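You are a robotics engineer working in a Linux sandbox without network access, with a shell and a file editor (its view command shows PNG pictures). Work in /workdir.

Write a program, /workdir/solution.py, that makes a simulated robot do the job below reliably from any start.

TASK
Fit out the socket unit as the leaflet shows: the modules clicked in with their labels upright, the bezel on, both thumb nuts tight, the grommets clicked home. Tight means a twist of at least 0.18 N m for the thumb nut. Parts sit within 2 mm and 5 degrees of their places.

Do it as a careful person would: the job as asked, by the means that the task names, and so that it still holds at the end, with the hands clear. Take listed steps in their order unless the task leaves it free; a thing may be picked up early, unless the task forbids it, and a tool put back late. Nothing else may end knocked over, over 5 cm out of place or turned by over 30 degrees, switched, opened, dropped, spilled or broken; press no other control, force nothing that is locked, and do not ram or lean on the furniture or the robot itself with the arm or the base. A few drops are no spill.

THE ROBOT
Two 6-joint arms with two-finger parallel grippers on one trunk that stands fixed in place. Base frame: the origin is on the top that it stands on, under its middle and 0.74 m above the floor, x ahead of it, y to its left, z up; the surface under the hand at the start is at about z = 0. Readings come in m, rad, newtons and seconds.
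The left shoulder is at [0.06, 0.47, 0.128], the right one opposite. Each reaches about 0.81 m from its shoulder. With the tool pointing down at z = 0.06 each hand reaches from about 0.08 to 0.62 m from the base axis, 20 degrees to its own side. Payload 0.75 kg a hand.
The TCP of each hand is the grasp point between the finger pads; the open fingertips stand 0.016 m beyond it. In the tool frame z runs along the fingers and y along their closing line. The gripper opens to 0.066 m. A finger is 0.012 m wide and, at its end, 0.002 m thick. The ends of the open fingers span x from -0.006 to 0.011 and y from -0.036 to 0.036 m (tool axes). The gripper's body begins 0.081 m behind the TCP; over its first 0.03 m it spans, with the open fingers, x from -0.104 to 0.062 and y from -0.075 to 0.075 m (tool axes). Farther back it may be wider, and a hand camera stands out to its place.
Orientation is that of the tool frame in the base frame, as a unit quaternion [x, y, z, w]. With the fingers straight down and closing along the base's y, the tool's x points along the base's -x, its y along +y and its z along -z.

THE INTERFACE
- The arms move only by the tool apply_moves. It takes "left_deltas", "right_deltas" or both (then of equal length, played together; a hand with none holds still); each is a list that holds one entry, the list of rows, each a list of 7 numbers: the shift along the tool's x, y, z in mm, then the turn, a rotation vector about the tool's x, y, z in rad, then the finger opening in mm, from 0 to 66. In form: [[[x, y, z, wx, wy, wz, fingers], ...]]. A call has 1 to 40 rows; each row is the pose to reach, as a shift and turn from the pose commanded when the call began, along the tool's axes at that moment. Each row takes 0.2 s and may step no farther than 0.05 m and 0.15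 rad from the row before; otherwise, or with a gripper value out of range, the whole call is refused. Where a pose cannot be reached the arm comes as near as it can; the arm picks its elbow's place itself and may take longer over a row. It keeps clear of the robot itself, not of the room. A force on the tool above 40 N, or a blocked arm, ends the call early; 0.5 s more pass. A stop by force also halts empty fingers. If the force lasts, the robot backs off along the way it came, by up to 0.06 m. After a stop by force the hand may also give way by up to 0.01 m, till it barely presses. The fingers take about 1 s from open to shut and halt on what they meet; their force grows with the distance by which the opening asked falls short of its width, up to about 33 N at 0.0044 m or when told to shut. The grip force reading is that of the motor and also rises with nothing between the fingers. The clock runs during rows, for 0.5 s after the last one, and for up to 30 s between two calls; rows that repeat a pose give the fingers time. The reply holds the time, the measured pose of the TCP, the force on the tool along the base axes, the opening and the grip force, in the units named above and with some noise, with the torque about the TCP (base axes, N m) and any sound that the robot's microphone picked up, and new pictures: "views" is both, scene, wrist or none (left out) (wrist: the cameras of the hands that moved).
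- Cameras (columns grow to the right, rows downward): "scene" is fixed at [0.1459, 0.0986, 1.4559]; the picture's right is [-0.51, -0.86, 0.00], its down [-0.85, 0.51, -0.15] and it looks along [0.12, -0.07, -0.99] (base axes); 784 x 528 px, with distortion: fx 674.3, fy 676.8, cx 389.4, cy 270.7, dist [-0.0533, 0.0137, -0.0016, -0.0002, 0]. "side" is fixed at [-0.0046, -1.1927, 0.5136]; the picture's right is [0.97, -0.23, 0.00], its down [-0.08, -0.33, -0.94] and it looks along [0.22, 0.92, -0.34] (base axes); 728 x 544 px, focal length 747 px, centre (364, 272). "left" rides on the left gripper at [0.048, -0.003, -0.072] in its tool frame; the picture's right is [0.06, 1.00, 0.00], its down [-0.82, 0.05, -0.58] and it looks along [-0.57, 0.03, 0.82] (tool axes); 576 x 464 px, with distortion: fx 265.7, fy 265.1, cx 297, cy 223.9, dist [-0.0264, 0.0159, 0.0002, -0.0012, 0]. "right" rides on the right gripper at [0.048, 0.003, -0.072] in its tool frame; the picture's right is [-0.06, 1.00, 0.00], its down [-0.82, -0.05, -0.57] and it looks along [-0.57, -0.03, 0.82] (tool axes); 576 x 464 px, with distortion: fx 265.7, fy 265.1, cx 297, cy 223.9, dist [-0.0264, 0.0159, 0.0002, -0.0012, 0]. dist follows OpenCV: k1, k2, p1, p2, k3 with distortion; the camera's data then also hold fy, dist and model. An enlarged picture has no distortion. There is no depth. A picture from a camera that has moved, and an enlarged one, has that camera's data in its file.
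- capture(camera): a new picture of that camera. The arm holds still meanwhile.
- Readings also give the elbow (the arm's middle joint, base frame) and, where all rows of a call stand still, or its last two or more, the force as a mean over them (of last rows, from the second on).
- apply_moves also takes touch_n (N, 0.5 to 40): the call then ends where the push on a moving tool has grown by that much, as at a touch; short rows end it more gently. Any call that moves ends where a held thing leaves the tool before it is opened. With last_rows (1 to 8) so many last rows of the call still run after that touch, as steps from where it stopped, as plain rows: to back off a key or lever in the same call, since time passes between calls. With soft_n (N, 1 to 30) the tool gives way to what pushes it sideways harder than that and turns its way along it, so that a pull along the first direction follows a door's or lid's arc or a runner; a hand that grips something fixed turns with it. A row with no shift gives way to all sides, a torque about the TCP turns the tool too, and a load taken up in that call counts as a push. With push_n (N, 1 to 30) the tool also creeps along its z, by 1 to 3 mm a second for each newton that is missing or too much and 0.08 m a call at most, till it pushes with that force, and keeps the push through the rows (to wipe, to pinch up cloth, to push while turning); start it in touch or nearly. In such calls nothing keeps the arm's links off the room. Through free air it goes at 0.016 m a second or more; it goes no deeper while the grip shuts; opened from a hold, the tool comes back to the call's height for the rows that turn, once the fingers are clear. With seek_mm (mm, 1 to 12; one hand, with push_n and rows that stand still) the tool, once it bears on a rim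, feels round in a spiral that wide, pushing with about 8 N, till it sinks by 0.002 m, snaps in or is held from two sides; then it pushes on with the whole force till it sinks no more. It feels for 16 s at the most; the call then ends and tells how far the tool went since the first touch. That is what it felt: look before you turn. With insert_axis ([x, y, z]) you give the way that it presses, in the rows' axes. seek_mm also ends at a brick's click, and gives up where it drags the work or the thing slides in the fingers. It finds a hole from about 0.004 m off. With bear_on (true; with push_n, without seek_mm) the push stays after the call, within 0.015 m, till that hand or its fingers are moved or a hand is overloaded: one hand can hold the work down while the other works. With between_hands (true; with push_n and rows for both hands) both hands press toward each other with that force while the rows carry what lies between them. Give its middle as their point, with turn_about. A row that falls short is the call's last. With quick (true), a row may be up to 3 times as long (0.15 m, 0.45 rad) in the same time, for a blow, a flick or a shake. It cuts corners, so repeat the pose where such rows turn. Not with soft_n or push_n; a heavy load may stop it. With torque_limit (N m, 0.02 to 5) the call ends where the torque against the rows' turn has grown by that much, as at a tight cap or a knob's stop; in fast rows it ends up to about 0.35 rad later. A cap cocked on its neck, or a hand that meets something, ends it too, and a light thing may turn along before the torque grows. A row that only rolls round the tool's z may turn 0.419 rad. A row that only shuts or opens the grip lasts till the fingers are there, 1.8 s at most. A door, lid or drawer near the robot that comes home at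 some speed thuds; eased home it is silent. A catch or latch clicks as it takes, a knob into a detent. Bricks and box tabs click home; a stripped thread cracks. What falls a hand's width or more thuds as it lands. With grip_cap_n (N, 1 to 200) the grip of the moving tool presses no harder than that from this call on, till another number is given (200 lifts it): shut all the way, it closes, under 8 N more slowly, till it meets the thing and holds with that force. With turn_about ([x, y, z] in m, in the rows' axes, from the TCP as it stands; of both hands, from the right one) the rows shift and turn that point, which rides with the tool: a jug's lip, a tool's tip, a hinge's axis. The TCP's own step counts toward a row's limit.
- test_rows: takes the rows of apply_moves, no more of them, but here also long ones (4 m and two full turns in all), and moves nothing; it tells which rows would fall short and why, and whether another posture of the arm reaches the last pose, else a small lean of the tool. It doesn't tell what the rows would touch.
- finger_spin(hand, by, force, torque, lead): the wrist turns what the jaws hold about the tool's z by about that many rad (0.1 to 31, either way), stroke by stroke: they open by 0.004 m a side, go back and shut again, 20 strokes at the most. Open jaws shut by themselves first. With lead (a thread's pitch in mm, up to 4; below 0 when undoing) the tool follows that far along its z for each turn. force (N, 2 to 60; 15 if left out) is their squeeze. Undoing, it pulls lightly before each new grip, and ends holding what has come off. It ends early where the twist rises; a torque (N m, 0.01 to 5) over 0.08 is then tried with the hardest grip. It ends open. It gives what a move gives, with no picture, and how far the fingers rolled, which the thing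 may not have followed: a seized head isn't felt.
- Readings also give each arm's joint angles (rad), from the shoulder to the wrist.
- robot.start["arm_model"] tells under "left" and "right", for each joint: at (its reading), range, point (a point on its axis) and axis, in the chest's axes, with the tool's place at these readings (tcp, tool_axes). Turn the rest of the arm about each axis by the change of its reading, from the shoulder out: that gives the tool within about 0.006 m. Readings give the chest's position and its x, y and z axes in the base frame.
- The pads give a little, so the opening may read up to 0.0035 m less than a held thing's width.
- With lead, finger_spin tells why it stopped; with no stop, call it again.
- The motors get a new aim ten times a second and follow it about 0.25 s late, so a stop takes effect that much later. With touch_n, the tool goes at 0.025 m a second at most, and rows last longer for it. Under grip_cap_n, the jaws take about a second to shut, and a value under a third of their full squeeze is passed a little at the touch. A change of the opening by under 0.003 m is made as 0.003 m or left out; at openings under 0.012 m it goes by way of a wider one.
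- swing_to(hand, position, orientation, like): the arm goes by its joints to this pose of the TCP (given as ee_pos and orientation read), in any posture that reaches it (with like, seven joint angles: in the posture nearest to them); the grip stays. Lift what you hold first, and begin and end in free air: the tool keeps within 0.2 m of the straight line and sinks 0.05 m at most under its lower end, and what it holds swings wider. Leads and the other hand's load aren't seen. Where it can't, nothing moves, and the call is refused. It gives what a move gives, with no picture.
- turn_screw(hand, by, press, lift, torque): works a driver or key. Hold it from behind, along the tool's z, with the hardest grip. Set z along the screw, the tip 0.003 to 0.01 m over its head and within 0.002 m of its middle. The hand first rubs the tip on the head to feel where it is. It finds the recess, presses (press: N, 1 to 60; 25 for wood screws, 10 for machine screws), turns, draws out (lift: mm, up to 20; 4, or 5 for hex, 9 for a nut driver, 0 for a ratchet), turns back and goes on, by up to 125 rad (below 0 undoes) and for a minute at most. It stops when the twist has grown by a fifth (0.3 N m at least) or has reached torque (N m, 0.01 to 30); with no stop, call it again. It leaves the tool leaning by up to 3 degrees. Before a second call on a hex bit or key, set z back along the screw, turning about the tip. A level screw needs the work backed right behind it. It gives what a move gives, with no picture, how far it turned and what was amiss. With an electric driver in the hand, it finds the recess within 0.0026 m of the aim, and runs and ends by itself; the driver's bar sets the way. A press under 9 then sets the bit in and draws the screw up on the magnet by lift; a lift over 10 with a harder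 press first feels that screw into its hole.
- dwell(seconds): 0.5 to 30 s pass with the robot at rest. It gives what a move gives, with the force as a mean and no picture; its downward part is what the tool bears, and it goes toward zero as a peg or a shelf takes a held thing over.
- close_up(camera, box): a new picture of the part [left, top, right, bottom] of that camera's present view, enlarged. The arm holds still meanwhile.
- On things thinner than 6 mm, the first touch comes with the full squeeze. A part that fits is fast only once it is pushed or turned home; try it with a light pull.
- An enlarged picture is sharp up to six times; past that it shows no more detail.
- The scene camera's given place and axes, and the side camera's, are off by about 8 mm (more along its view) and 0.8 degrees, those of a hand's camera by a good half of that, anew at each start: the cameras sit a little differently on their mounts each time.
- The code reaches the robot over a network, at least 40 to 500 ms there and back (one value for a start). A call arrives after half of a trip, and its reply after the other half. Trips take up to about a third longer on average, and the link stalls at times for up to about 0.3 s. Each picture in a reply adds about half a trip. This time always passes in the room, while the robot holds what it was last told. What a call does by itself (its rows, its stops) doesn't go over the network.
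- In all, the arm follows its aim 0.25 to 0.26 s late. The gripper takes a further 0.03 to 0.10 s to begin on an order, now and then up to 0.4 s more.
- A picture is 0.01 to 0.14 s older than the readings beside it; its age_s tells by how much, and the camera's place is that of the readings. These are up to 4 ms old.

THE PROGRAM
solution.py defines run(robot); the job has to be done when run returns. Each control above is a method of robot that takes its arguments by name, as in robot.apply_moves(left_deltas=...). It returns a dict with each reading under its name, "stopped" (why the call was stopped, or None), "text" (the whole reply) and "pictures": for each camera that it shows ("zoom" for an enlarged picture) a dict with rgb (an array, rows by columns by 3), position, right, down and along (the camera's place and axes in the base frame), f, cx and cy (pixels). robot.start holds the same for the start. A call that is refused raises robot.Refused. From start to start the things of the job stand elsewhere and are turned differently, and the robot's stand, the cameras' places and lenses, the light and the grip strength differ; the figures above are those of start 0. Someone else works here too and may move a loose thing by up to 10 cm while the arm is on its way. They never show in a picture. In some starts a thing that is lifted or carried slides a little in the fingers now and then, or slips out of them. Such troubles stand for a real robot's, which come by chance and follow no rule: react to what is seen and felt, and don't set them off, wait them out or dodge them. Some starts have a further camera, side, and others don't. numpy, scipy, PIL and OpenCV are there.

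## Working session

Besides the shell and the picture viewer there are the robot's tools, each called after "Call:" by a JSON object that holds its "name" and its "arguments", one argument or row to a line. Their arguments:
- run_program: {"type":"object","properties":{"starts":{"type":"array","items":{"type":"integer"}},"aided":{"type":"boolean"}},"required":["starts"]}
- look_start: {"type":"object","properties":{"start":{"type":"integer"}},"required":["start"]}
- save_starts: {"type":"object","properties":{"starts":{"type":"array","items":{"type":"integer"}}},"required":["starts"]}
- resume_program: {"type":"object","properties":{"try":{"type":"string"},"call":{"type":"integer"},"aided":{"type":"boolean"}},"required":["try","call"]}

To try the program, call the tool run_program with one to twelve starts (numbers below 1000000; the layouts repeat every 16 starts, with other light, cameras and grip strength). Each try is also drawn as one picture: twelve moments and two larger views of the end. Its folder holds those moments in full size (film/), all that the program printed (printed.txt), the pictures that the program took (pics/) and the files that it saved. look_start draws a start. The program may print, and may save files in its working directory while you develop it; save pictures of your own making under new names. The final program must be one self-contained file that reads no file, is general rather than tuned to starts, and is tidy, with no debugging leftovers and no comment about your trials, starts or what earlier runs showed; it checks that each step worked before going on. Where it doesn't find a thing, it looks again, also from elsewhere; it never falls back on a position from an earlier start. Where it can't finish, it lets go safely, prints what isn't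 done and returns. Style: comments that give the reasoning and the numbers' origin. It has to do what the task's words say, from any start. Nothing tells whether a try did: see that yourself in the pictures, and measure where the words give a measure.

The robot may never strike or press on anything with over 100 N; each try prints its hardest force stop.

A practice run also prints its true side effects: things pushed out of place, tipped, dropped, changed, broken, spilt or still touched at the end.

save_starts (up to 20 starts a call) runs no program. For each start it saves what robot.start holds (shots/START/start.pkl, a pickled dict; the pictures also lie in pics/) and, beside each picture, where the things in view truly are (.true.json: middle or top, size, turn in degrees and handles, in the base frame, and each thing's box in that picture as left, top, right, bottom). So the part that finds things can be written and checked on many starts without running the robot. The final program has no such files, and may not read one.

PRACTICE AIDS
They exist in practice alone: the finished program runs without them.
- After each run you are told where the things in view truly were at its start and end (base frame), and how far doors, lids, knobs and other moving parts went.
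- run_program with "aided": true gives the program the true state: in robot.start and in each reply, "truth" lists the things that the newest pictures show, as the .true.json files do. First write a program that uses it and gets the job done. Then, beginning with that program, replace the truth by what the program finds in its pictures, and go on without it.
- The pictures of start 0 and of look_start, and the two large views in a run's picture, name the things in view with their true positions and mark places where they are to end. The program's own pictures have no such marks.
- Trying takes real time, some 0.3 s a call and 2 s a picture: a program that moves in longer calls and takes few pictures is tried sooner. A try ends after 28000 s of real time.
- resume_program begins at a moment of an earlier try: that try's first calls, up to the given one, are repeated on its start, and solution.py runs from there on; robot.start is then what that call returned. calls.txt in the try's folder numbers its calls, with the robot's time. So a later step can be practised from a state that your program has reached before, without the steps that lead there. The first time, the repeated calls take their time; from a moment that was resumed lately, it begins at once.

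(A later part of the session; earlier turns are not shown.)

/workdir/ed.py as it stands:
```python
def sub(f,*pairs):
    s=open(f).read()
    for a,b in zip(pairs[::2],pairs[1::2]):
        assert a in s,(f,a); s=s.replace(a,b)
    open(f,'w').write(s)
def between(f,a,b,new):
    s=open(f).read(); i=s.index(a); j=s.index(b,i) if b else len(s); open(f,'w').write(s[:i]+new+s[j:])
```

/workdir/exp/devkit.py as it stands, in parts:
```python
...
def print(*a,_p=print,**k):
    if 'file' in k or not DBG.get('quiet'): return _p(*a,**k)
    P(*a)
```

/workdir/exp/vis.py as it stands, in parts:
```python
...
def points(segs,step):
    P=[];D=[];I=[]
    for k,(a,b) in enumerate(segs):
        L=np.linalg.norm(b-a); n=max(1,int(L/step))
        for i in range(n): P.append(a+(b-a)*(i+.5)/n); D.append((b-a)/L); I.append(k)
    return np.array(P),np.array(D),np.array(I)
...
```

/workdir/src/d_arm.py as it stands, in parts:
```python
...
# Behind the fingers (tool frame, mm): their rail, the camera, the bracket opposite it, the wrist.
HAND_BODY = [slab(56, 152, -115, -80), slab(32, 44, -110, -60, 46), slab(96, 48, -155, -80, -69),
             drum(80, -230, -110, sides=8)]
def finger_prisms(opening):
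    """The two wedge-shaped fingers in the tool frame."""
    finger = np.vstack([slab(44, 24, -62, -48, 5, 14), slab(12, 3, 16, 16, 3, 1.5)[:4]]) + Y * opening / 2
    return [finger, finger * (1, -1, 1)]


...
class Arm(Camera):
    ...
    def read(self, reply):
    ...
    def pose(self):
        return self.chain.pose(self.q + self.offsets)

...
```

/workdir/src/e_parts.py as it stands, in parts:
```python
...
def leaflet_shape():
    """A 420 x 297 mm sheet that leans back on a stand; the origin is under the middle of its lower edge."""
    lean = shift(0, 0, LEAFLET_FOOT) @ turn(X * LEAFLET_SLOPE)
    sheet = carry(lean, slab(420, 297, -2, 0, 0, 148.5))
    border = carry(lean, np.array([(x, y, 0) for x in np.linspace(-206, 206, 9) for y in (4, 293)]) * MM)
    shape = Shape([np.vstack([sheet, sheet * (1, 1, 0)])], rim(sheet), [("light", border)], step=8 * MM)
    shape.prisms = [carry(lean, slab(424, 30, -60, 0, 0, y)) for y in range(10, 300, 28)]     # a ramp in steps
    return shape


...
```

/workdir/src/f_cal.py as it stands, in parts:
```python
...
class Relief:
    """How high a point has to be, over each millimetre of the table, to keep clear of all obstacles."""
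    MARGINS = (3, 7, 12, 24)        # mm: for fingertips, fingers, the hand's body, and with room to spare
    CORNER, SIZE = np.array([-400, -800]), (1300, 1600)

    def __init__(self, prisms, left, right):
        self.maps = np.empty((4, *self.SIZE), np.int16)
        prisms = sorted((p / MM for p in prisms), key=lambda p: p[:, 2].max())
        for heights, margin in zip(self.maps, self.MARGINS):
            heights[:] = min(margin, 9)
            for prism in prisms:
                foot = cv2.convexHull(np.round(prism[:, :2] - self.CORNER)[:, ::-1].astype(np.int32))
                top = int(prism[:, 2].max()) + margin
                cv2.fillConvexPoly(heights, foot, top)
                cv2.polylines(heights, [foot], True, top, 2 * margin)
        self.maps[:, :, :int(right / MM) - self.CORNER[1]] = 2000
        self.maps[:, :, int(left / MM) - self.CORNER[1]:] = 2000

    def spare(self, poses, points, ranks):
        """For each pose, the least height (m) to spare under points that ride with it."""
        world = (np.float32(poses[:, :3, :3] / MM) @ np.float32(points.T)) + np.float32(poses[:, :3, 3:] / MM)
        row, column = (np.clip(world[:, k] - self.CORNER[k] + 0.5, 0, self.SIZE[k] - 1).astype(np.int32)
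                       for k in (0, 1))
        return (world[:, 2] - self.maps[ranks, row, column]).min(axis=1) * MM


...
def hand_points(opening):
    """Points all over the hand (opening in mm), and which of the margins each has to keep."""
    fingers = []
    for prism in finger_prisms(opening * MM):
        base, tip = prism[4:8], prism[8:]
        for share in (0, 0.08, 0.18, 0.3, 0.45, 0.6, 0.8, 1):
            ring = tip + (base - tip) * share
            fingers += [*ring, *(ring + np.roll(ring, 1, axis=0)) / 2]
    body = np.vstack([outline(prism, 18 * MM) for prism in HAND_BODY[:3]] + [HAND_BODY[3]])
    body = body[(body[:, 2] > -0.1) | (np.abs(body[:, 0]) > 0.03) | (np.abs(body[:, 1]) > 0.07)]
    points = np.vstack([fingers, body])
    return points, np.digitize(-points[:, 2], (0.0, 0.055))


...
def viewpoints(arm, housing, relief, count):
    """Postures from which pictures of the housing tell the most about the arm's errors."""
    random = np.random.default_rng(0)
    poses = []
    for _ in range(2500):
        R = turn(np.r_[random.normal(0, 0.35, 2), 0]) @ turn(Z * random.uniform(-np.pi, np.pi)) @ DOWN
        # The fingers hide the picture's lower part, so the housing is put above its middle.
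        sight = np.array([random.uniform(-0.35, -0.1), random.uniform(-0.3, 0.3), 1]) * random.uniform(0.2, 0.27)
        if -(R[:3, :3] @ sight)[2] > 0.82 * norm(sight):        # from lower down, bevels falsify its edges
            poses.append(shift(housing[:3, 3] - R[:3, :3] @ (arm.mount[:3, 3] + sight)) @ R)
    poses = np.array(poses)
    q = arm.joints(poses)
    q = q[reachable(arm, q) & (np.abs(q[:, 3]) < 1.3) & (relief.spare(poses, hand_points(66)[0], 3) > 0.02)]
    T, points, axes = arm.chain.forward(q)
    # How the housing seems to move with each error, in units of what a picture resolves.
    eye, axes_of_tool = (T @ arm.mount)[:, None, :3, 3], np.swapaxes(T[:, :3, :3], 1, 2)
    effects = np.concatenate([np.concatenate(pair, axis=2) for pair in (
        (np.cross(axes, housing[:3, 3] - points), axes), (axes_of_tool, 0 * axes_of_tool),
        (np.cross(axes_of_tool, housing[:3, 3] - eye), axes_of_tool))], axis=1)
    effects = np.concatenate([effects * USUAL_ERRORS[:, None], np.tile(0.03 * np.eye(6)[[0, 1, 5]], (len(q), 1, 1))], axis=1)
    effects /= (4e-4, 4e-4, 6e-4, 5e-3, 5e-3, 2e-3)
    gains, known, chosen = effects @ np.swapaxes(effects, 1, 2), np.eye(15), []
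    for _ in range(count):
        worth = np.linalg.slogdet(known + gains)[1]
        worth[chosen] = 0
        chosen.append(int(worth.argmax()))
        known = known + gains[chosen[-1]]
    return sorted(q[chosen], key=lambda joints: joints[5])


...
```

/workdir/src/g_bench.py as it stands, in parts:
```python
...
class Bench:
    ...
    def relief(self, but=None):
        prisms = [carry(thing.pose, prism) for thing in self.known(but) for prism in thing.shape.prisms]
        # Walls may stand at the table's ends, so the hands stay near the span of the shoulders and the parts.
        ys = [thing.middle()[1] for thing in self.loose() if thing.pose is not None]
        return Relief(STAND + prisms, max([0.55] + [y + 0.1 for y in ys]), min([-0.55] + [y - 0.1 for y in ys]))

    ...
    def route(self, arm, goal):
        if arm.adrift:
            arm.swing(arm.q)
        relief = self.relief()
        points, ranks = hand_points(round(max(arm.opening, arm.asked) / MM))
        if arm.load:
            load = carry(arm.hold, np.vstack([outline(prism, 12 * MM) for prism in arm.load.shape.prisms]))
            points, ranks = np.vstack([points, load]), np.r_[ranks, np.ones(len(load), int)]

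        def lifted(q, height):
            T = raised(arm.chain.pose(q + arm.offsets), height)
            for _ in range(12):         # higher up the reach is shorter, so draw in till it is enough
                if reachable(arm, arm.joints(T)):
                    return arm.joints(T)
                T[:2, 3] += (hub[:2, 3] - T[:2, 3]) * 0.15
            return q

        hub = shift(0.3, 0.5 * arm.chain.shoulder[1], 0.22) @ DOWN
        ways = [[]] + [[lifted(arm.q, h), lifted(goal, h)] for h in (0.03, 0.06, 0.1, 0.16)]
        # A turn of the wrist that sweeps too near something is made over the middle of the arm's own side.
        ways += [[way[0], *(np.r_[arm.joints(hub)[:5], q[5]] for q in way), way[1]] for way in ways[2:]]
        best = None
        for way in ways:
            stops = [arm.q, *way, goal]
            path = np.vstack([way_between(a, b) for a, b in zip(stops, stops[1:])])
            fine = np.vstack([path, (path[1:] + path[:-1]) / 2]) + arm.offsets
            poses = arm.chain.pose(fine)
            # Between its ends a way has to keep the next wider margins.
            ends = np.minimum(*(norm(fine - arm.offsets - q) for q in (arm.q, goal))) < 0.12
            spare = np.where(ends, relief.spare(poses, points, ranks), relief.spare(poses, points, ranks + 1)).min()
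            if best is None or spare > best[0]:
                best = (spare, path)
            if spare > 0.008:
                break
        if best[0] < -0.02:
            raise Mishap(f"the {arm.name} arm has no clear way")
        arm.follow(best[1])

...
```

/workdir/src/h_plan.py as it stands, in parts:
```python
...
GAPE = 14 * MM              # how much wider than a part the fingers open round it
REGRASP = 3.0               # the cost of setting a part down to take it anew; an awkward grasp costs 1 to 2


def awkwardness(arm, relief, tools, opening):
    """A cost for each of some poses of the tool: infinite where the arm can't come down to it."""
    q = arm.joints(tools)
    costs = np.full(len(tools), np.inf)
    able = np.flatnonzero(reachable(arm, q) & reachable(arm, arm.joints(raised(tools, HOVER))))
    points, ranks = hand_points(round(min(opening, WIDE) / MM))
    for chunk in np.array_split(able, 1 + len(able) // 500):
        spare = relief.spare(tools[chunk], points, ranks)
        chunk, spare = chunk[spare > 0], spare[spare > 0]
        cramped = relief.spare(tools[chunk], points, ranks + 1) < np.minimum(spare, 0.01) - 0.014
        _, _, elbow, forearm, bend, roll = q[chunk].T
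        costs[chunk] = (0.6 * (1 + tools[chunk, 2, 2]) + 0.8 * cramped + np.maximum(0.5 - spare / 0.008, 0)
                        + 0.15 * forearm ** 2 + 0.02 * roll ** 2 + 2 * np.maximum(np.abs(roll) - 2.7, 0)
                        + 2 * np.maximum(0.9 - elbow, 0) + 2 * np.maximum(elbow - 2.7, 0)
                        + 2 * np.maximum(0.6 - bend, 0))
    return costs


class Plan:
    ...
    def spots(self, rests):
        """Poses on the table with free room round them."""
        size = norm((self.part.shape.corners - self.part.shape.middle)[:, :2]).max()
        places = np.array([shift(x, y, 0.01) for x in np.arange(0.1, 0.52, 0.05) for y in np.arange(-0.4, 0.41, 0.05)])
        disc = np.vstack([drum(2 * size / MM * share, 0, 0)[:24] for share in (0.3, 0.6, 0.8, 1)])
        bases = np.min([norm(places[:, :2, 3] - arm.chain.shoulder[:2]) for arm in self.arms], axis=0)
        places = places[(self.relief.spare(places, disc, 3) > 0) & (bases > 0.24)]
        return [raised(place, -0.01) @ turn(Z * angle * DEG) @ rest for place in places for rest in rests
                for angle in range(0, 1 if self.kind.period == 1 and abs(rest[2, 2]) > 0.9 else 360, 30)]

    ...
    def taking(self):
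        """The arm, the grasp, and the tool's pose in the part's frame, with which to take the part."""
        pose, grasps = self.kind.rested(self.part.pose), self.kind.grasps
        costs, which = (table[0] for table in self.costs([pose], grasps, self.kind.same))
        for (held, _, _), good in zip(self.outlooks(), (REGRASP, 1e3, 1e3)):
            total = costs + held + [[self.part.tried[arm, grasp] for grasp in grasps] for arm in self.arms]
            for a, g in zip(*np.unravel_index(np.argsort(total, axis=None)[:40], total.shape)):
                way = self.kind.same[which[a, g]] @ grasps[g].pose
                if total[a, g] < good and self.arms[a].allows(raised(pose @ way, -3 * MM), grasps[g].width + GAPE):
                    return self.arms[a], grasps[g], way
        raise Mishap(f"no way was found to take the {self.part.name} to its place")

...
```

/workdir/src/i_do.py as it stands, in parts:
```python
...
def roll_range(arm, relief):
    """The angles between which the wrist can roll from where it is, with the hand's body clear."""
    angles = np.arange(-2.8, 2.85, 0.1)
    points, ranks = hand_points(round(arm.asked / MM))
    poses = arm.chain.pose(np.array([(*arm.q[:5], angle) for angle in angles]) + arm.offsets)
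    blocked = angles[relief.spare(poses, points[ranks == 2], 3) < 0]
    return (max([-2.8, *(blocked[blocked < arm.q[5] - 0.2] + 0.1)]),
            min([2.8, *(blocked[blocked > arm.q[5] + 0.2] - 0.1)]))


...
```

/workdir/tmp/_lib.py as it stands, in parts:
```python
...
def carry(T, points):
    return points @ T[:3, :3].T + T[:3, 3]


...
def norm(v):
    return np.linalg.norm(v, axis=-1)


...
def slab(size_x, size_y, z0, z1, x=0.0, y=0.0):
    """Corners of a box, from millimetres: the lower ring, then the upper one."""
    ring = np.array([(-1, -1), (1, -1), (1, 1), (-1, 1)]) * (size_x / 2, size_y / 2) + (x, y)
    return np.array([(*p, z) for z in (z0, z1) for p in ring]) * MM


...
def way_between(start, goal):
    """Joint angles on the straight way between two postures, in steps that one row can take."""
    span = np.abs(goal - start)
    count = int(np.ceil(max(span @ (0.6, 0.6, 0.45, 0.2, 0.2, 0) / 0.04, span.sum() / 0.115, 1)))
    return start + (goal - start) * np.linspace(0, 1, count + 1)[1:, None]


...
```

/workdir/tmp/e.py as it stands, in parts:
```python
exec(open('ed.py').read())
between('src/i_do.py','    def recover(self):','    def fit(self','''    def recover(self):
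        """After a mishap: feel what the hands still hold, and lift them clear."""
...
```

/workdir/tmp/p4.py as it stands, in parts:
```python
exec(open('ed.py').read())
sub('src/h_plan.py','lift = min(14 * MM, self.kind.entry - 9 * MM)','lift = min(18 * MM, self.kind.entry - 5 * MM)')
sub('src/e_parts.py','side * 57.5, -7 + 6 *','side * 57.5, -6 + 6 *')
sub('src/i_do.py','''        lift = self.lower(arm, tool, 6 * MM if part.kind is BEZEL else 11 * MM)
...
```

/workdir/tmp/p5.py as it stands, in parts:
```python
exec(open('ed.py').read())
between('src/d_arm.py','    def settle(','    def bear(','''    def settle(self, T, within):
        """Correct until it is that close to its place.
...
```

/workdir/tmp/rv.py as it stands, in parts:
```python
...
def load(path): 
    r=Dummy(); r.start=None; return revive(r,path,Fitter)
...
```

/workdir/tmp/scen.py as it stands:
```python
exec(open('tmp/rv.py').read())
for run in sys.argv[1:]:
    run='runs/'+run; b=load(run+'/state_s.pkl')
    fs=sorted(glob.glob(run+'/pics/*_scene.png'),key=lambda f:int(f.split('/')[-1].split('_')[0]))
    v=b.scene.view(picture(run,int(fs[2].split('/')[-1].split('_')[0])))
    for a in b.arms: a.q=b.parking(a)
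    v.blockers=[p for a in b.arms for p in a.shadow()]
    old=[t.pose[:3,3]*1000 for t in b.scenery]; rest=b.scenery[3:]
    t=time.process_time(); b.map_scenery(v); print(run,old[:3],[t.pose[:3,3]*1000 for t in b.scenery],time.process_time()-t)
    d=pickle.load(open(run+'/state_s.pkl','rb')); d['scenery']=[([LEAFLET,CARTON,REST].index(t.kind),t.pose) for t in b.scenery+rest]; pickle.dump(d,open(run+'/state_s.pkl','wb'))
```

View /workdir/tmp/m.png

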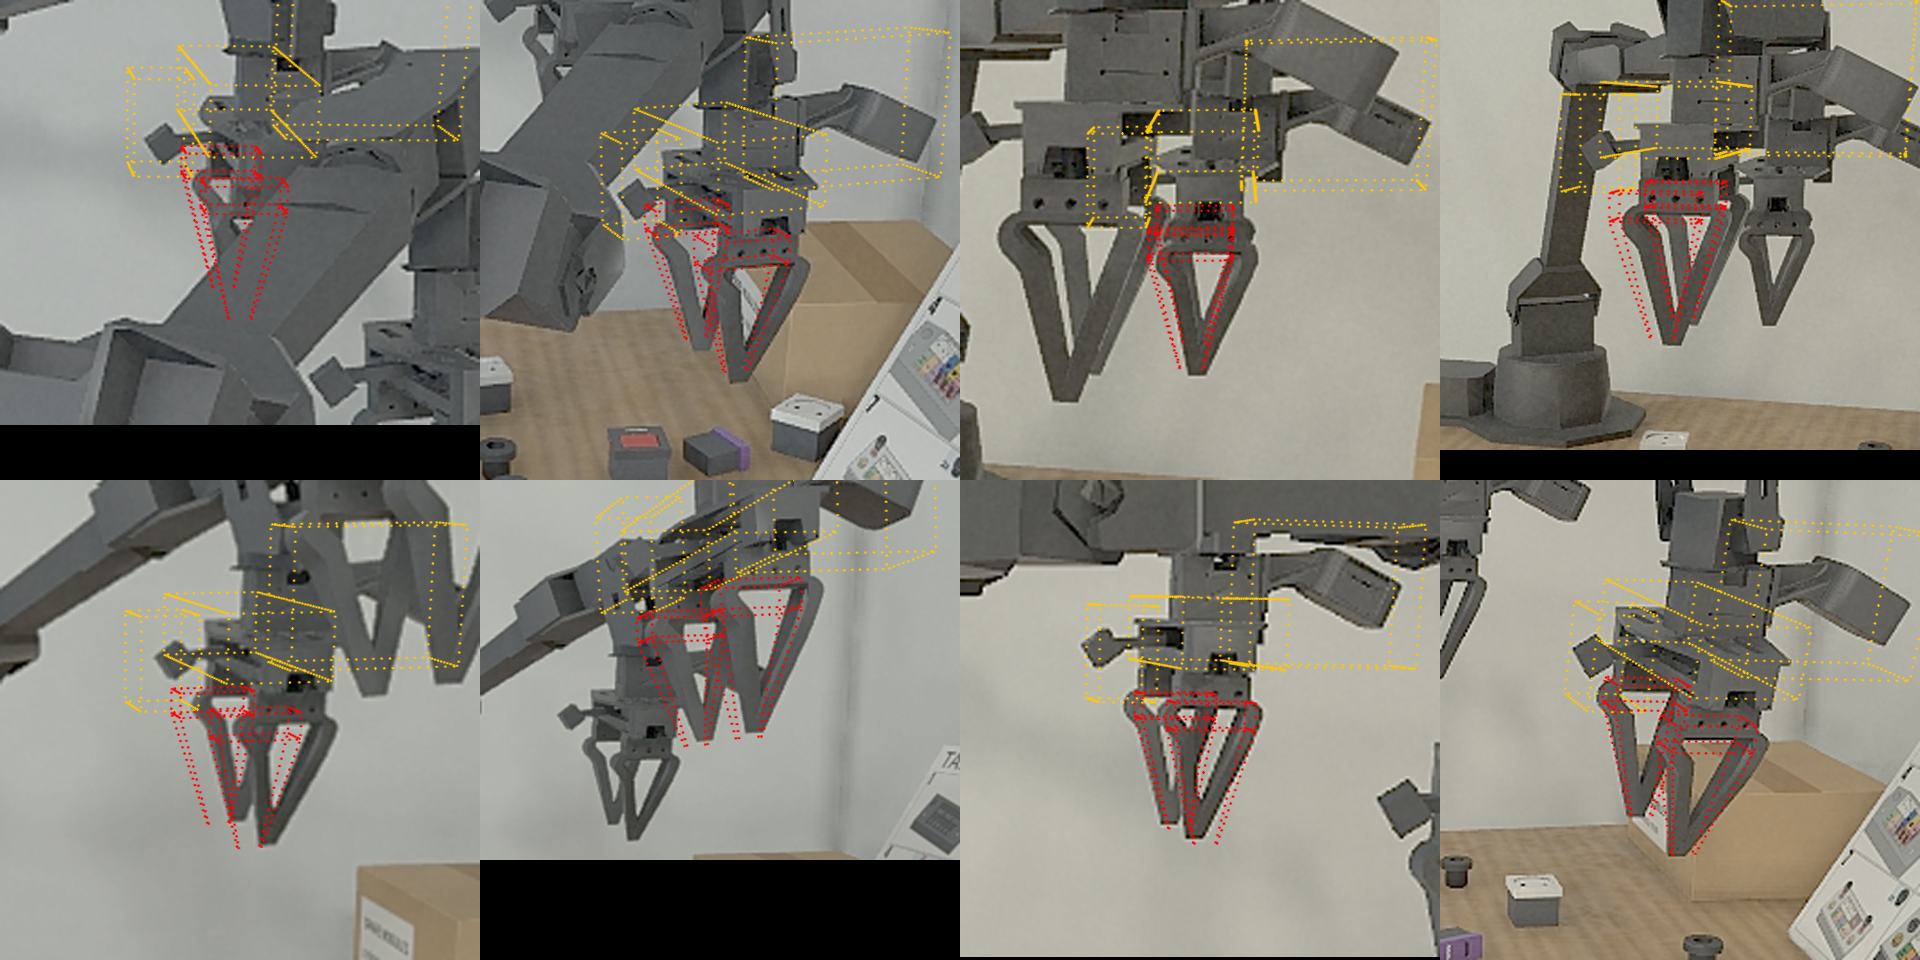

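```bash
cd /workdir; python - <<'E'
exec(open('ed.py').read())
f='src/d_arm.py'
sub(f,"slab(44, 24, -62, -48, 5, 14)","slab(55, 24, -62, -44, 2, 15)",
"slab(56, 152, -115, -80), slab(32, 44, -110, -60, 46), slab(96, 48, -155, -80, -69)","slab(48, 150, -115, -80), slab(32, 40, -110, -62, 46), slab(96, 48, -155, -90, -68)")
sub('src/e_parts.py',"[carry(lean, slab(424, 30, -60, 0, 0, y)) for y in range(10, 300, 28)]","[carry(lean, slab(420, 15, -60, 0, 0, y)) for y in range(7, 300, 15)]")
f='src/f_cal.py'
sub(f,"    MARGINS = (3, 7, 12, 24)        # mm: for fingertips, fingers, the hand's body, and with room to spare\n",
"    MARGINS = (2, 3, 7, 12, 24)     # mm: at a pinch; for fingertips, fingers, the hand's body; with room to spare\n",
"np.empty((4, *self.SIZE), np.int16)","np.empty((len(self.MARGINS), *self.SIZE), np.int16)",
"return points, np.digitize(-points[:, 2], (0.0, 0.055))","return points, 1 + np.digitize(-points[:, 2], (0.0, 0.055))",
"relief.spare(poses, hand_points(66)[0], 3)","relief.spare(poses, hand_points(66)[0], -1)",
"body[(body[:, 2] > -0.1) | (np.abs(body[:, 0]) > 0.03) | (np.abs(body[:, 1]) > 0.07)]","body[(body[:, 2] > -0.1) | (np.abs(body[:, 0]) > 0.03) | (np.abs(body[:, 1]) > 0.07)]")
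f='src/g_bench.py'
sub(f,"np.r_[ranks, np.ones(len(load), int)]","np.r_[ranks, np.full(len(load), 2)]")
between(f,"            path = np.vstack([way_between","            if best is None or",'''            legs = [way_between(a, b) for a, b in zip(stops, stops[1:])]
            path = np.vstack(legs)
            poses = arm.chain.pose(np.stack([(np.vstack([arm.q, path[:-1]]) + path) / 2, path], axis=1) + arm.offsets)
            # Near its ends and straight above them a way may be tight; between, it has to keep wide margins.
            ends = np.minimum(norm(path - arm.q), norm(path - goal)) < 0.12
            if way:
                ends[:len(legs[0])] = ends[-len(legs[-1]):] = True
            spare = min(relief.spare(poses[chosen].reshape(-1, 4, 4), points, margins).min(initial=1)
                        for chosen, margins in ((ends, 0), (~ends, ranks + 1)))
''')
f='src/h_plan.py'
between(f,"        spare = relief.spare(tools[chunk], points, ranks)","        _, _, elbow",'''        chunk = chunk[relief.spare(tools[chunk], points, 0) > 0]
        spare = relief.spare(tools[chunk], points, ranks)
        cramped = relief.spare(tools[chunk], points, ranks + 1) < np.minimum(spare, 0.01) - 0.014
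''')
sub(f,"np.maximum(0.5 - spare / 0.008, 0)","np.clip(0.5 - spare / 0.008, 0, 0.5)\n                        + TIGHT * (spare < 0)",
"(REGRASP, 1e3, 1e3)","(REGRASP, 2 * REGRASP, 1e3)","disc, 3) > 0","disc, -1) > 0",
"\n\ndef awkwardness","TIGHT = 4.0                 # the cost of a pose that doesn't keep the usual margins\n\n\ndef awkwardness")
s=open(f).read().replace("costs 1 to 2\n\nTIGHT","costs 1 to 2\nTIGHT"); open(f,'w').write(s)
sub('src/i_do.py',"points[ranks == 2], 3)","points[ranks == 3], -1)")
E
sed -n 1,32p src/h_plan.py; timeout 200 python tmp/scen.py $(cd runs; ls -d 029_start{48,49,50,51,52} 033_* 034_*) >/dev/null; OMP_NUM_THREADS=1 timeout 400 python tmp/pall.py | cut -c1-400
```

```text
# ---------------------------------------------------------------- which hand, which grasp, by which way

HOVER = 55 * MM             # over a grasp, so that the fingertips and their load pass over all loose parts
GAPE = 14 * MM              # how much wider than a part the fingers open round it
REGRASP = 3.0               # the cost of setting a part down to take it anew; an awkward grasp costs 1 to 2
TIGHT = 4.0                 # the cost of a pose that doesn't keep the usual margins


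def awkwardness(arm, relief, tools, opening):
    """A cost for each of some poses of the tool: infinite where the arm can't come down to it."""
    q = arm.joints(tools)
    costs = np.full(len(tools), np.inf)
    able = np.flatnonzero(reachable(arm, q) & reachable(arm, arm.joints(raised(tools, HOVER))))
    points, ranks = hand_points(round(min(opening, WIDE) / MM))
    for chunk in np.array_split(able, 1 + len(able) // 500):
        chunk = chunk[relief.spare(tools[chunk], points, 0) > 0]
        spare = relief.spare(tools[chunk], points, ranks)
        cramped = relief.spare(tools[chunk], points, ranks + 1) < np.minimum(spare, 0.01) - 0.014
        _, _, elbow, forearm, bend, roll = q[chunk].T
        costs[chunk] = (0.6 * (1 + tools[chunk, 2, 2]) + 0.8 * cramped + np.clip(0.5 - spare / 0.008, 0, 0.5)
                        + TIGHT * (spare < 0)
                        + 0.15 * forearm ** 2 + 0.02 * roll ** 2 + 2 * np.maximum(np.abs(roll) - 2.7, 0)
                        + 2 * np.maximum(0.9 - elbow, 0) + 2 * np.maximum(elbow - 2.7, 0)
                        + 2 * np.maximum(0.6 - bend, 0))
    return costs


class Plan:
    """The cheapest way to bring a part to its seat, if need be by free spots where it is taken anew.

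0: firmod l/0/12 c0.1 n36 | secmod l/0/0 c0.0 n30 | swimod l/90/0 c0.0 n29 | chamod r/0/-48 c1.1 n19 | lapmod r/0/-48 c0.3 n15 | vidmod l/0/-62 c0.1 n19 | blumod r/0/-57 c0.1 n23 | yelmod r/0/-48 c0.4 n20 | audmod r/0/-48 c0.3 n11 | bezbez r/0/0 c0.0 n51 | firnut r/0/0 c0.4 n18 | secnut r/0/0 c0.4 n16 | firgro l/0/-22 c0.1 n22 | secgro l/0/0 c0.0 n38
1: firmod l/0/0 c0.0 n58 | secmod l/0/-12 c0.0 n54 | swimod l/0/-22 c0.1 n43 | chamod r/0/-48 c0.3 n16 | lapmod r/0/-48 c1.2 n18 | vidmod l/0/-90 c0.0 n16 | blumod r/0/-90 c0.0 n10 | yelmod r/0/-90 c0.0 n8 | audmod r/0/-62 c0.2 n22 | bezbez r/0/0 c0.0 n70 | firnut r/0/0 c0.4 n16 | secnut r/0/0 c0.4 n16 | firgro l/0/-12 c0.3 n24 | secgro r/0/22 c0.3 n36
2: firmod l/0/0 c0.0 n36 | secmod l/0/-12 c0.0 n18 | swimod l/0/0 c0.0 n41 | chamod r/0/-62 c0.5 n21 | lapmod r/0/-57 c0.1 n21 | vidmod l/0/-57 c0.1 n12 | blumod r/0/-48 c1.1 n17 | yelmod r/0/-57 c0.1 n20 | audmod r/0/-48 c0.3 n18 | bezbez l/0/0 c0.0 n73 | firnut r/0/0 c0.4 n16 | secnut r/0/-12 c0.4 n16 | firgro l/0/0 c0.0 n22 | secgro l/0/0 c0.0 n22
3: firmod l/0/0 c0.0 n56 | secmod l/90/0 c0.0 n32 | swimod l/0/-12 c0.1 n22 | chamod r/0/-48 c0.3 n17 | lapmod r/0/-48 c0.4 n23 | vidmod l/0/-48 c0.2 n22 | blumod r/0/-90 c0.1 n13 | yelmod r/0/-48 c0.2 n22 | audmod r/0/-48 c0.1 n19 | bezbez l/0/0 c0.0 n59 | firnut r/0/0 c0.4 n16 | secnut r/0/0 c0.4 n22 | firgro l/0/0 c0.0 n38 | secgro l/0/32 c0.2 n22
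4: firmod l/0/0 c0.0 n44 | secmod l/0/0 c0.0 n44 | swimod l/0/0 c0.0 n23 | chamod r/0/-48 c0.4 n24 | lapmod r/0/-122 c0.3 n9 | vidmod l/0/-48 c0.4 n23 | blumod r/0/-57 c0.1 n16 | yelmod l/0/-62 c0.2 n30 | audmod r/0/-48 c0.3 n20 | bezbez r/0/0 c0.0 n73 | firnut r/0/-12 c0.4 n16 | secnut r/0/0 c0.4 n20 | firgro l/0/0 c0.0 n22 | secgro l/0/0 c0.3 n22
5: firmod l/0/32 c0.1 n48 | secmod l/0/22 c0.1 n28 | swimod r/0/0 c0.3 n54 | chamod r/0/-90 c0.0 n16 | lapmod r/0/-90 c0.0 n12 | vidmod l/0/-90 c0.0 n18 | blumod r/0/-57 c0.1 n15 | yelmod r/0/-57 c0.1 n19 | audmod r/0/-48 c0.4 n27 | bezbez r/0/0 c0.0 n57 | firnut r/0/0 c0.4 n16 | secnut r/0/0 c0.4 n16 | firgro r/0/22 c0.0 n38 | secgro l/0/0 c0.0 n44
6: firmod l/0/0 c0.0 n36 | secmod l/0/0 c0.0 n36 | swimod l/0/0 c0.0 n30 | chamod r/0/-57 c0.1 n19 | lapmod r/0/-90 c0.0 n14 | vidmod l/0/-90 c0.0 n11 | blumod r/0/-62 c0.6 n18 | yelmod r/0/-48 c0.1 n16 | audmod r/0/-90 c1.0 n10 | bezbez l/0/0 c0.0 n74 | firnut r/0/-12 c0.4 n18 | secnut r/0/0 c0.4 n16 | firgro l/0/0 c0.0 n22 | secgro l/0/12 c0.0 n22
7: firmod l/0/0 c0.0 n38 | secmod l/0/0 c0.0 n38 | swimod l/0/0 c0.0 n26 | chamod r/0/-90 c0.0 n14 | lapmod r/0/-90 c0.0 n18 | vidmod l/0/-48 c0.7 n16 | blumod r/0/-48 c0.3 n22 | yelmod r/0/-48 c0.4 n23 | audmod r/0/-90 c0.0 n15 | bezbez l/0/0 c0.1 n69 | firnut r/0/0 c0.4 n22 | secnut r/0/0 c0.4 n24 | firgro l/0/0 c0.0 n22 | secgro l/0/0 c0.0 n22
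8: firmod l/0/0 c0.0 n36 | secmod l/0/0 c0.0 n34 | swimod l/0/0 c0.0 n23 | chamod r/0/-48 c0.3 n23 | lapmod r/0/-90 c0.1 n16 | vidmod l/0/-90 c0.0 n13 | blumod r/0/-48 c0.4 n23 | yelmod r/0/-62 c0.2 n10 | audmod r/0/-90 c0.0 n15 | bezbez l/0/0 c0.0 n66 | firnut r/0/0 c0.4 n22 | secnut r/0/-12 c0.4 n16 | firgro l/0/0 c0.0 n22 | secgro l/0/0 c0.0 n22
9: firmod l/0/0 c0.0 n44 | secmod l/0/0 c0.0 n62 | swimod l/90/0 c0.0 n39 | chamod r/0/-48 c0.2 n21 | lapmod r/0/-122 c0.5 n12 | vidmod l/0/-62 c0.8 n14 | blumod r/0/-57 c0.1 n13 | yelmod r/0/-48 c0.2 n20 | audmod r/0/-90 c0.0 n11 | bezbez l/0/0 c0.0 n78 | firnut r/0/0 c0.4 n20 | secnut r/0/0 c0.4 n16 | firgro l/0/0 c0.0 n22 | secgro l/0/22 c0.1 n22
10: firmod l/0/0 c0.0 n40 | secmod l/0/0 c0.0 n40 | swimod l/0/0 c0.0 n31 | chamod r/0/-57 c0.2 n22 | lapmod r/0/-57 c0.2 n17 | vidmod l/0/-122 c0.3 n12 | blumod r/0/-48 c0.2 n23 | yelmod r/0/-32 c5.0 n6 | audmod r/0/-57 c0.1 n18 | bezbez r/0/0 c0.0 n89 | firnut r/0/0 c0.4 n18 | secnut r/0/0 c0.4 n16 | firgro l/0/122 c0.7 n10 | secgro l/0/0 c0.0 n22
11: firmod l/0/0 c0.0 n42 | secmod l/0/0 c0.0 n36 | swimod l/0/0 c0.0 n40 | chamod r/0/-62 c1.5 n19 | lapmod r/0/-57 c0.1 n22 | vidmod l/0/-62 c0.3 n23 | blumod r/0/-90 c0.1 n14 | yelmod r/0/-90 c0.0 n14 | audmod r/0/-48 c0.1 n23 | bezbez l/0/0 c0.0 n68 | firnut r/0/0 c0.4 n18 | secnut r/0/0 c0.4 n16 | firgro l/0/0 c0.0 n22 | secgro l/0/0 c0.0 n22
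12: firmod r/0/-12 c0.1 n70 | secmod l/0/32 c0.1 n42 | swimod l/0/0 c0.0 n23 | chamod r/0/-90 c0.8 n8 | lapmod r/0/-57 c0.1 n9 | vidmod l/0/-48 c0.3 n25 | blumod r/0/-62 c1.1 n15 | yelmod r/0/-48 c0.3 n18 | audmod r/0/-90 c0.0 n9 | bezbez r/0/0 c0.0 n65 | firnut r/0/0 c0.4 n16 | secnut r/0/0 c0.4 n24 | firgro r/0/0 c0.0 n40 | secgro l/0/0 c0.0 n22
13: firmod l/0/0 c0.0 n36 | secmod l/0/0 c0.0 n42 | swimod l/0/0 c0.0 n41 | chamod r/0/-90 c0.0 n16 | lapmod r/0/-90 c0.0 n20 | vidmod l/0/-57 c0.1 n21 | blumod r/0/-62 c1.0 n15 | yelmod r/0/-90 c0.0 n20 | audmod r/0/-48 c0.2 n17 | bezbez r/0/0 c0.0 n63 | firnut r/0/0 c0.4 n16 | secnut r/0/0 c0.4 n16 | firgro l/0/0 c0.0 n22 | secgro l/0/-22 c0.0 n28
14: firmod l/0/0 c0.0 n42 | secmod l/90/0 c5.3 n6 | swimod l/0/0 c0.0 n39 | chamod l/0/-48 c0.3 n28 | lapmod r/0/-90 c0.0 n17 | vidmod l/0/-90 c0.1 n17 | blumod r/0/-48 c0.3 n15 | yelmod r/0/-48 c0.3 n24 | audmod r/0/-48 c0.2 n21 | bezbez l/0/0 c0.0 n110 | firnut l/0/0 c0.8 n24 | secnut r/0/0 c0.5 n16 | firgro l/0/0 c0.0 n38 | secgro l/0/0 c0.0 n24
15: firmod l/0/0 c0.0 n44 | secmod l/0/0 c0.0 n44 | swimod l/0/0 c0.0 n21 | chamod r/0/-62 c0.7 n19 | lapmod r/0/-62 c1.3 n19 | vidmod l/0/-48 c0.4 n20 | blumod r/0/-48 c0.1 n6 | yelmod r/0/-48 c0.2 n15 | audmod r/0/-90 c0.0 n16 | bezbez l/0/0 c0.0 n105 | firnut l/0/0 c5.6 n22 | secnut r/0/0 c4.5 n16 | firgro l/0/0 c0.0 n24 | secgro l/0/12 c0.0 n22
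```

```bash
cd /workdir; sed -i 's/^TIGHT = 4.0 /TIGHT = 8.0 /' src/h_plan.py; for s in 54 55 56 60; do echo == $s; awk '/^bezel /{p=1} /== bezel/{p=0} p' runs/033_start$s/out.txt | cut -c1-150 | head -75; done
```

```text
== 54
bezel left 0 0 0 None
    175 inspect 0.75 [-0.18 -0.44 -0.04 -0.06 -0.11 -0.07]
    176 measure_housing housing 0.72 [-0.06 -0.06 -0.61  0.37 -0.48 -0.05]
    177 inspect 0.77 [-0.01 -0.16 -0.03 -0.01  0.01  0.06]
    178 sight 0.76 [-0.18 -0.06 -0.09 -0.2   0.07 -0.07]
   lined 0.032 0.0013
    179 inspect 0.78 [ 0.06  0.05 -0.3  -0.24  0.42 -0.02]
    180 sight 0.77 [ 0.1   0.19  0.43 -0.04  0.15 -0.09]
   lined 0.022 0.0004
   lower 0.011 [-0.12 -0.73 18.44 -5.73 -0.89  3.39] [-1.2  1.7 11.5]
Trying anew: the bezel met the rim of its place.
bezel left 0 0 0 None
    181 inspect 0.75 [ 0.14  0.59  0.03 -0.45  0.04 -0.04]
    182 measure_housing housing 0.71 [ 0.33  0.03 -0.55 -0.06 -0.15  0.13]
    183 inspect 0.78 [ 0.09  0.18 -0.01 -0.06  0.02  0.04]
    184 sight 0.76 [-0.23 -0.04  0.31  0.11  0.02 -0.09]
   lined 0.032 0.0013
    185 inspect 0.78 [-0.18 -0.58  0.05  0.17  0.02  0.02]
    186 sight 0.75 [-0.05  0.08  0.39  0.31 -0.01  0.02]
    187 inspect 0.78 [ 0.05  0.15  0.02 -0.05  0.04 -0.01]
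    188 sight 0.76 [-0.1  -0.07 -0.12 -0.08  0.02 -0.01]
   lined 0.022 0.0003
   lower 0.011 [  0.78  -1.14  17.65  -4.1  -12.3    0.91] [ 0.  -2.3 15.2]
Trying anew: the bezel met the rim of its place.
bezel left 0 0 0 None
    189 inspect 0.74 [-0.11 -0.1   0.29 -0.92 -0.23 -0.05]
    190 measure_housing housing 0.71 [ 0.35  0.45 -0.25 -0.11 -0.    0.1 ]
    191 inspect 0.78 [ 0.39  1.07 -0.1  -0.3   0.2   0.03]
    192 sight 0.77 [-0.09 -0.47  0.17  0.05 -0.07 -0.07]
   lined 0.032 0.0006
    193 inspect 0.78 [-0.33 -1.03  0.    0.26 -0.01  0.02]
    194 sight 0.75 [-0.2   0.12  0.35  0.29 -0.04  0.01]
   lined 0.022 0.0006
   lower 0.011 [ 0.02 -0.08 18.66 -0.24 -0.69  0.11] [-0.9  2.5 11.7]
Trying anew: the bezel met the rim of its place.
bezel left 0 0 0 None
    195 inspect 0.76 [ 0.47  1.45 -0.56 -1.18  0.69 -0.03]
    196 measure_housing housing 0.71 [ 0.12 -0.04 -0.36 -0.29  0.11  0.06]
    197 inspect 0.79 [-0.2  -0.6  -0.03  0.09 -0.07  0.06]
    198 sight 0.74 [-0.04 -0.21 -0.04  0.13 -0.04  0.02]
   lined 0.032 0.0007
    199 inspect 0.78 [-0.17 -0.55  0.04  0.17  0.06 -0.01]
    200 sight 0.73 [-0.14  0.15  0.05  0.07  0.01 -0.04]
   lined 0.022 0.0006
   lower 0.011 [-0.63 -1.12 11.98 -1.49  1.51 -0.35] [-0.1 -2.   0.5]
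   lower 0.0075 [-0.72 -1.12  7.9   0.15  2.75 -2.9 ] [ 0.  -2.4  0.5]
    201 inspect 0.81 [ 0.31  0.83 -0.55 -0.66  0.56 -0.05]
   in 9.6627
    202 measure_housing housing 0.83 [ 0.28 -0.06  0.11 -0.2  -0.04 -0.07]
    203 proud 0.83 [ 0.44  0.27 -0.26 -0.1   0.23 -0.13]
    204 proud 0.83 [ 0.44  0.27 -5.25 -0.1   0.23 -0.13]
    205 proud 0.83 [  0.23  -0.26 -11.17   0.09   0.21  -0.13]
   proud [ 0.83 -0.26  0.83 -0.25  0.83 -0.17]
    206 measure_housing housing 0.84 [ 0.19 -0.3   0.1  -0.02  0.04  0.01]
    207 proud 0.83 [ 0.48  0.41 -0.09 -0.14  0.24 -0.14]
    208 proud 0.83 [ 0.48  0.43 -5.08 -0.15  0.23 -0.14]
    209 proud 0.83 [  0.46   0.52 -11.02  -0.18   0.18  -0.15]
   proud [ 0.83 -0.09  0.83 -0.08  0.83 -0.02]
== 55
bezel left 0 0 1 None
    178 inspect 0.83 [ 0.22 -1.79  0.19  0.46  0.09 -0.12]
    179 measure_housing housing 0.69 [ 0.07  0.42  0.42 -0.24  0.02  0.04]
    180 inspect 0.83 [-0.05  0.54  0.05 -0.18  0.02 -0.04]
    181 sight 0.77 [ 0.16  0.01  0.01 -0.25 -0.    0.1 ]
   lined 0.032 0.0014
    182 inspect 0.84 [ 0.02 -0.03 -0.02 -0.03  0.02 -0.02]
    183 sight 0.74 [ 0.07 -0.07 -0.31 -0.14 -0.12 -0.  ]
   lined 0.022 0.0006
   lower 0.011 [ 0.1   0.46 17.79 -8.69 -0.68  1.38] [ 1.1 -1.6 14.8]
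Trying anew: the bezel met the rim of its place.
bezel left 0 0 1 None
    184 inspect 0.83 [ 0.1  -0.42  0.17  0.29  0.07 -0.16]
    185 measure_housing housing 0.69 [-0.04 -0.24  0.05 -0.02  0.09  0.02]
    186 inspect 0.83 [ 0.05 -0.   -0.08 -0.1  -0.   -0.03]
    187 sight 0.75 [ 0.28  0.21  0.16 -0.    0.05 -0.01]
   lined 0.032 0.0007
    188 inspect 0.84 [-0.01  0.11 -0.09 -0.07  0.   -0.  ]
    189 sight 0.72 [-0.1  -0.07 -0.08  0.02  0.02 -0.06]
   lined 0.022 0.0009
   lower 0.011 [ 0.21 -0.8  17.93 -8.08  1.82 -1.13] [ 1.2 -2.4 13. ]
Trying anew: the bezel met the rim of its place.
bezel left 0 0 1 None
    190 inspect 0.83 [-0.04  0.06  0.28  0.37  0.11 -0.04]
    191 measure_housing housing 0.69 [-0.32 -0.01 -0.26 -0.02 -0.05  0.07]
    192 inspect 0.83 [ 0.02  0.16 -0.02 -0.14  0.03 -0.03]
    193 sight 0.76 [ 0.03  0.14  0.19  0.01  0.01 -0.02]
   lined 0.032 0.001
    194 inspect 0.83 [ 0.02 -0.13 -0.04 -0.01  0.01  0.  ]
    195 sight 0.73 [-0.25  0.07 -0.44 -0.11 -0.01 -0.04]
   lined 0.022 0.0012
   lower 0.011 [-0.31  0.13 18.17 -6.17  1.   -2.52] [ 0.4 -2.5 14.7]
Trying anew: the bezel met the rim of its place.
bezel left 0 0 1 None
    196 inspect 0.83 [-0.03 -0.04  0.11  0.39  0.05  0.  ]
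    197 measure_housing housing 0.69 [ 0.15  0.13  0.44  0.17 -0.02  0.06]
    198 inspect 0.83 [-0.06  0.71 -0.08 -0.23 -0.06 -0.04]
    199 sight 0.73 [ 0.28 -0.22  0.21  0.22  0.01 -0.07]
   lined 0.032 0.0014
    200 inspect 0.83 [ 0.01 -0.15  0.07 -0.02  0.07  0.  ]
    201 sight 0.74 [ 0.03 -0.1  -0.05 -0.2  -0.04  0.01]
   lined 0.022 0.0006
   lower 0.011 [  0.87  -1.81  12.54 -11.08  -1.42  -3.17] [ 0.6 -2.3  0.5]
   lower 0.0083 [  0.47  -1.91   9.44 -12.45  -2.92   2.43] [ 2.2 -6.4  1.1]
    202 inspect 0.84 [-0.06 -0.13  0.56  0.83  0.14  0.07]
   in 9.9811
    203 measure_housing housing 0.86 [-0.13  0.01 -0.12  0.36  0.18  0.01]
    204 proud 0.82 [-0.2   0.74  0.14 -0.26 -0.19  0.08]
    205 proud 0.82 [-0.17  0.75 -4.81 -0.24 -0.14  0.07]
    206 proud 0.81 [ -0.01  -0.09 -10.75   0.    -0.09   0.07]
   proud [0.82 0.14 0.82 0.19 0.81 0.25]
    207 measure_housing housing 0.85 [-0.12  0.    0.09 -0.01  0.03  0.01]
    208 proud 0.83 [-0.4   0.72 -0.12 -0.29 -0.29  0.05]
    209 proud 0.83 [-0.4   0.75 -5.1  -0.3  -0.28  0.06]
    210 proud 0.82 [ -0.23  -0.26 -11.06  -0.01  -0.25   0.09]
   proud [ 0.83 -0.12  0.83 -0.1   0.82 -0.06]
== 56
bezel left 0 0 0 None
    176 inspect 0.74 [-0.03  0.02 -0.29 -0.37 -0.32  0.03]
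    177 measure_housing housing 0.69 [ 0.02 -0.21 -0.41 -0.61 -0.39  0.15]
    178 inspect 0.78 [-0.03  0.03 -0.07  0.03 -0.07  0.01]
    179 sight 0.79 [-0.02 -0.03  0.58 -0.09 -0.1  -0.06]
   lined 0.032 0.0011
    180 inspect 0.81 [ 0.01  0.03 -0.03 -0.05  0.05 -0.01]
    181 sight 0.78 [ 0.45  0.09 -0.14 -0.11 -0.08  0.05]
   lined 0.022 0.0007
   lower 0.011 [-0.81  0.51 10.44  6.   -2.8  -2.6 ] [ 0.7 -1.   0.4]
   lower 0.0064 [-0.8   0.42  6.15  6.05 -2.88 -2.36] [ 0.9 -2.2  3.2]
    182 inspect 0.80 [-0.   -0.03  0.33 -0.07  0.46  0.01]
   in 7.4198
    183 measure_housing housing 0.88 [-0.46  0.04 -0.07  0.49 -0.43 -0.07]
    184 proud 0.85 [ 0.82  0.37 -0.   -0.01  1.01  0.05]
    185 proud 0.85 [ 0.81  0.39 -4.99 -0.02  1.    0.04]
    186 proud 0.84 [  0.8    0.28 -10.98   0.03   1.01   0.08]
   proud [ 0.85 -0.    0.85  0.01  0.84  0.02]
    187 measure_housing housing 0.88 [-0.15  0.09 -0.04 -0.01 -0.01 -0.05]
    188 proud 0.84 [0.81 0.49 0.03 0.01 0.99 0.09]
    189 proud 0.84 [ 0.78  0.43 -4.96  0.04  0.96  0.12]
    190 proud 0.84 [  0.78   0.39 -10.94   0.05   0.98   0.12]
   proud [0.84 0.03 0.84 0.04 0.84 0.06]
== 60
bezel right 0 0 1 None
    163 inspect 0.76 [ 0.04 -0.08 -0.12 -0.02  0.07 -0.06]
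    164 measure_housing housing 0.76 [ 0.22 -0.18 -0.39  0.68 -0.61  0.33]
    165 inspect 0.80 [ 0.01  0.13  0.01 -0.    0.02  0.06]
    166 sight 0.73 [-0.47 -0.23  0.61 -0.4   0.63 -0.44]
   lined 0.032 0.0009
    167 inspect 0.80 [ 0.    0.02 -0.01 -0.03  0.02  0.01]
    168 sight 0.72 [-0.14 -0.16  0.06 -0.37  0.12 -0.07]
   lined 0.022 0.0012
   lower 0.011 [-0.49 -0.21 10.83  1.16 -0.04  1.58] [ 0.7  0.5 -0.3]
   lower 0.0082 [-0.23 -0.11  7.89  6.8  -0.73  0.09] [-0.4 -0.9  2.4]
    169 inspect 0.80 [ 0.01  0.04 -0.17 -0.    0.1  -0.01]
   in 8.8093
    170 measure_housing housing 0.86 [ 0.22  0.21 -0.54  0.55  0.32  0.14]
    171 proud 0.83 [-0.76  0.57  0.25 -0.33 -0.73 -0.13]
    172 proud 0.83 [-0.76  0.58 -4.75 -0.33 -0.73 -0.13]
    173 proud 0.83 [ -0.77   0.56 -10.73  -0.33  -0.72  -0.13]
   proud [0.83 0.25 0.83 0.25 0.83 0.27]
    174 measure_housing housing 0.86 [-0.22 -0.02  0.03  0.05  0.01  0.01]
    175 proud 0.83 [-0.74  0.56  0.34 -0.41 -0.75 -0.13]
    176 proud 0.83 [-0.74  0.56 -4.65 -0.42 -0.75 -0.13]
    177 proud 0.83 [ -0.77   0.51 -10.62  -0.41  -0.79  -0.13]
   proud [0.83 0.34 0.83 0.35 0.83 0.38]
```

```bash
cd /workdir; grep -H "Trying anew" runs/02[6-9]*/out.txt runs/03*/out.txt | sed 's/runs.//; s/.out.txt:Trying anew//' | cut -c1-170 | sort | uniq -c | grep -v "met the rim\|isn't where\|no place\|no way"; python - <<'E'
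import pickle,glob,re
for f in sorted(glob.glob('/workdir/runs/0[23]*/log.pkl')):
    log=pickle.load(open(f,'rb'))
    for n,(name,k,r,dt) in enumerate(log):
        if 'thud' in r['text'] or (r.get('stopped') and 'left the' in str(r['stopped'])+' ' and 'force' not in r['stopped'] and 'torque' not in r['stopped']):
            side='left' if 'left_deltas' in k else 'right'
            print(f.split('/')[3],n,name,len(k.get(side+'_deltas',[[]])[0]),r.get(side+'_ee_pos'),r.get('stopped'),[l for l in r['text'].split('\n') if 'thud' in l],[ (log[j][0][:5],log[j][2].get(side+'_ee_pos',[0,0,0])[2], log[j][2].get(side+'_gripper_width')) for j in range(n-4,n)])
E
```

```text
      1 028_start16: the left arm was stopped: stopped in row 5 (left hand): the force on the tool passed its limit at 40 N (the readings are from after the stop); the commanded 
      1 028_start16: the left arm was stopped: stopped in row 5 (left hand): the force on the tool passed its limit at 41 N (the readings are from after the stop); the commanded 
      2 028_start16: the right arm fell short of its goal.
      1 029_start50: the left arm was stopped: stopped in row 6 (left hand): the held thing left the tool; the commanded pose is now the measured one.
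      2 029_start51: the fingers missed the switch module.
      7 029_start51: the left arm fell short of its goal.
      1 029_start51: the left arm was stopped: stopped in row 15 (left hand): the held thing left the tool; the commanded pose is now the measured one.
      2 033_start61: the right arm was stopped: stopped in row 3 (right hand): the held thing left the tool; the commanded pose is now the measured one.
      5 033_start61: the right arm was stopped: stopped in row 4 (right hand): the held thing left the tool; the commanded pose is now the measured one.
026_start16 31 apply_moves 14 [0.3028, -0.0764, 0.0844] stopped in row 6 (right hand): the held thing left the tool; the commanded pose is now the measured one [] [('apply', 0.0822, 0.038), ('apply', 0.0823, 0.038), ('apply', 0.0827, 0.038), ('apply', 0.0825, 0.025)]
029_start50 93 apply_moves 6 [0.1134, 0.2653, 0.0951] stopped in row 6 (left hand): the held thing left the tool; the commanded pose is now the measured one [] [('close', 0, None), ('apply', 0.0778, 0.059), ('apply', 0.0449, 0.059), ('apply', 0.044, 0.044)]
029_start51 134 apply_moves 20 [0.3637, 0.1199, 0.1164] stopped in row 15 (left hand): the held thing left the tool; the commanded pose is now the measured one [] [('apply', 0.0453, 0.059), ('apply', 0.0444, 0.0445), ('apply', 0.0993, 0.0445), ('close', 0, None)]
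033_start61 398 apply_moves 5 [0.1778, -0.0009, 0.101] stopped in row 3 (right hand): the held thing left the tool; the commanded pose is now the measured one [] [('apply', 0.0832, 0.0293), ('apply', 0.0832, 0.0293), ('apply', 0.0832, 0.0293), ('apply', 0.083, 0.0295)]
033_start61 412 apply_moves 5 [0.1775, 0.0001, 0.1024] stopped in row 3 (right hand): the held thing left the tool; the commanded pose is now the measured one [] [('apply', 0.0834, 0.0288), ('apply', 0.0834, 0.0288), ('apply', 0.0834, 0.0288), ('apply', 0.0831, 0.0295)]
033_start61 430 apply_moves 6 [0.179, -0.0015, 0.1089] stopped in row 4 (right hand): the held thing left the tool; the commanded pose is now the measured one [] [('apply', 0.0841, 0.0279), ('apply', 0.0838, 0.0281), ('apply', 0.0836, 0.0281), ('apply', 0.0836, 0.0284)]
033_start61 443 apply_moves 6 [0.1788, -0.0024, 0.1009] stopped in row 4 (right hand): the held thing left the tool; the commanded pose is now the measured one [] [('apply', 0.0827, 0.0284), ('apply', 0.0827, 0.0284), ('apply', 0.0826, 0.0283), ('apply', 0.0826, 0.0284)]
033_start61 458 apply_moves 6 [0.1784, -0.0017, 0.1076] stopped in row 4 (right hand): the held thing left the tool; the commanded pose is now the measured one [] [('apply', 0.0829, 0.0283), ('apply', 0.0826, 0.0283), ('apply', 0.0825, 0.0283), ('apply', 0.0825, 0.0284)]
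033_start61 472 apply_moves 6 [0.1792, -0.0021, 0.1038] stopped in row 4 (right hand): the held thing left the tool; the commanded pose is now the measured one [] [('apply', 0.0825, 0.0283), ('apply', 0.0825, 0.0284), ('apply', 0.0825, 0.0284), ('apply', 0.0824, 0.0284)]
033_start61 487 apply_moves 6 [0.1787, -0.0023, 0.1035] stopped in row 4 (right hand): the held thing left the tool; the commanded pose is now the measured one [] [('apply', 0.0828, 0.0283), ('apply', 0.0827, 0.0283), ('apply', 0.0827, 0.0284), ('apply', 0.0826, 0.0284)]
```

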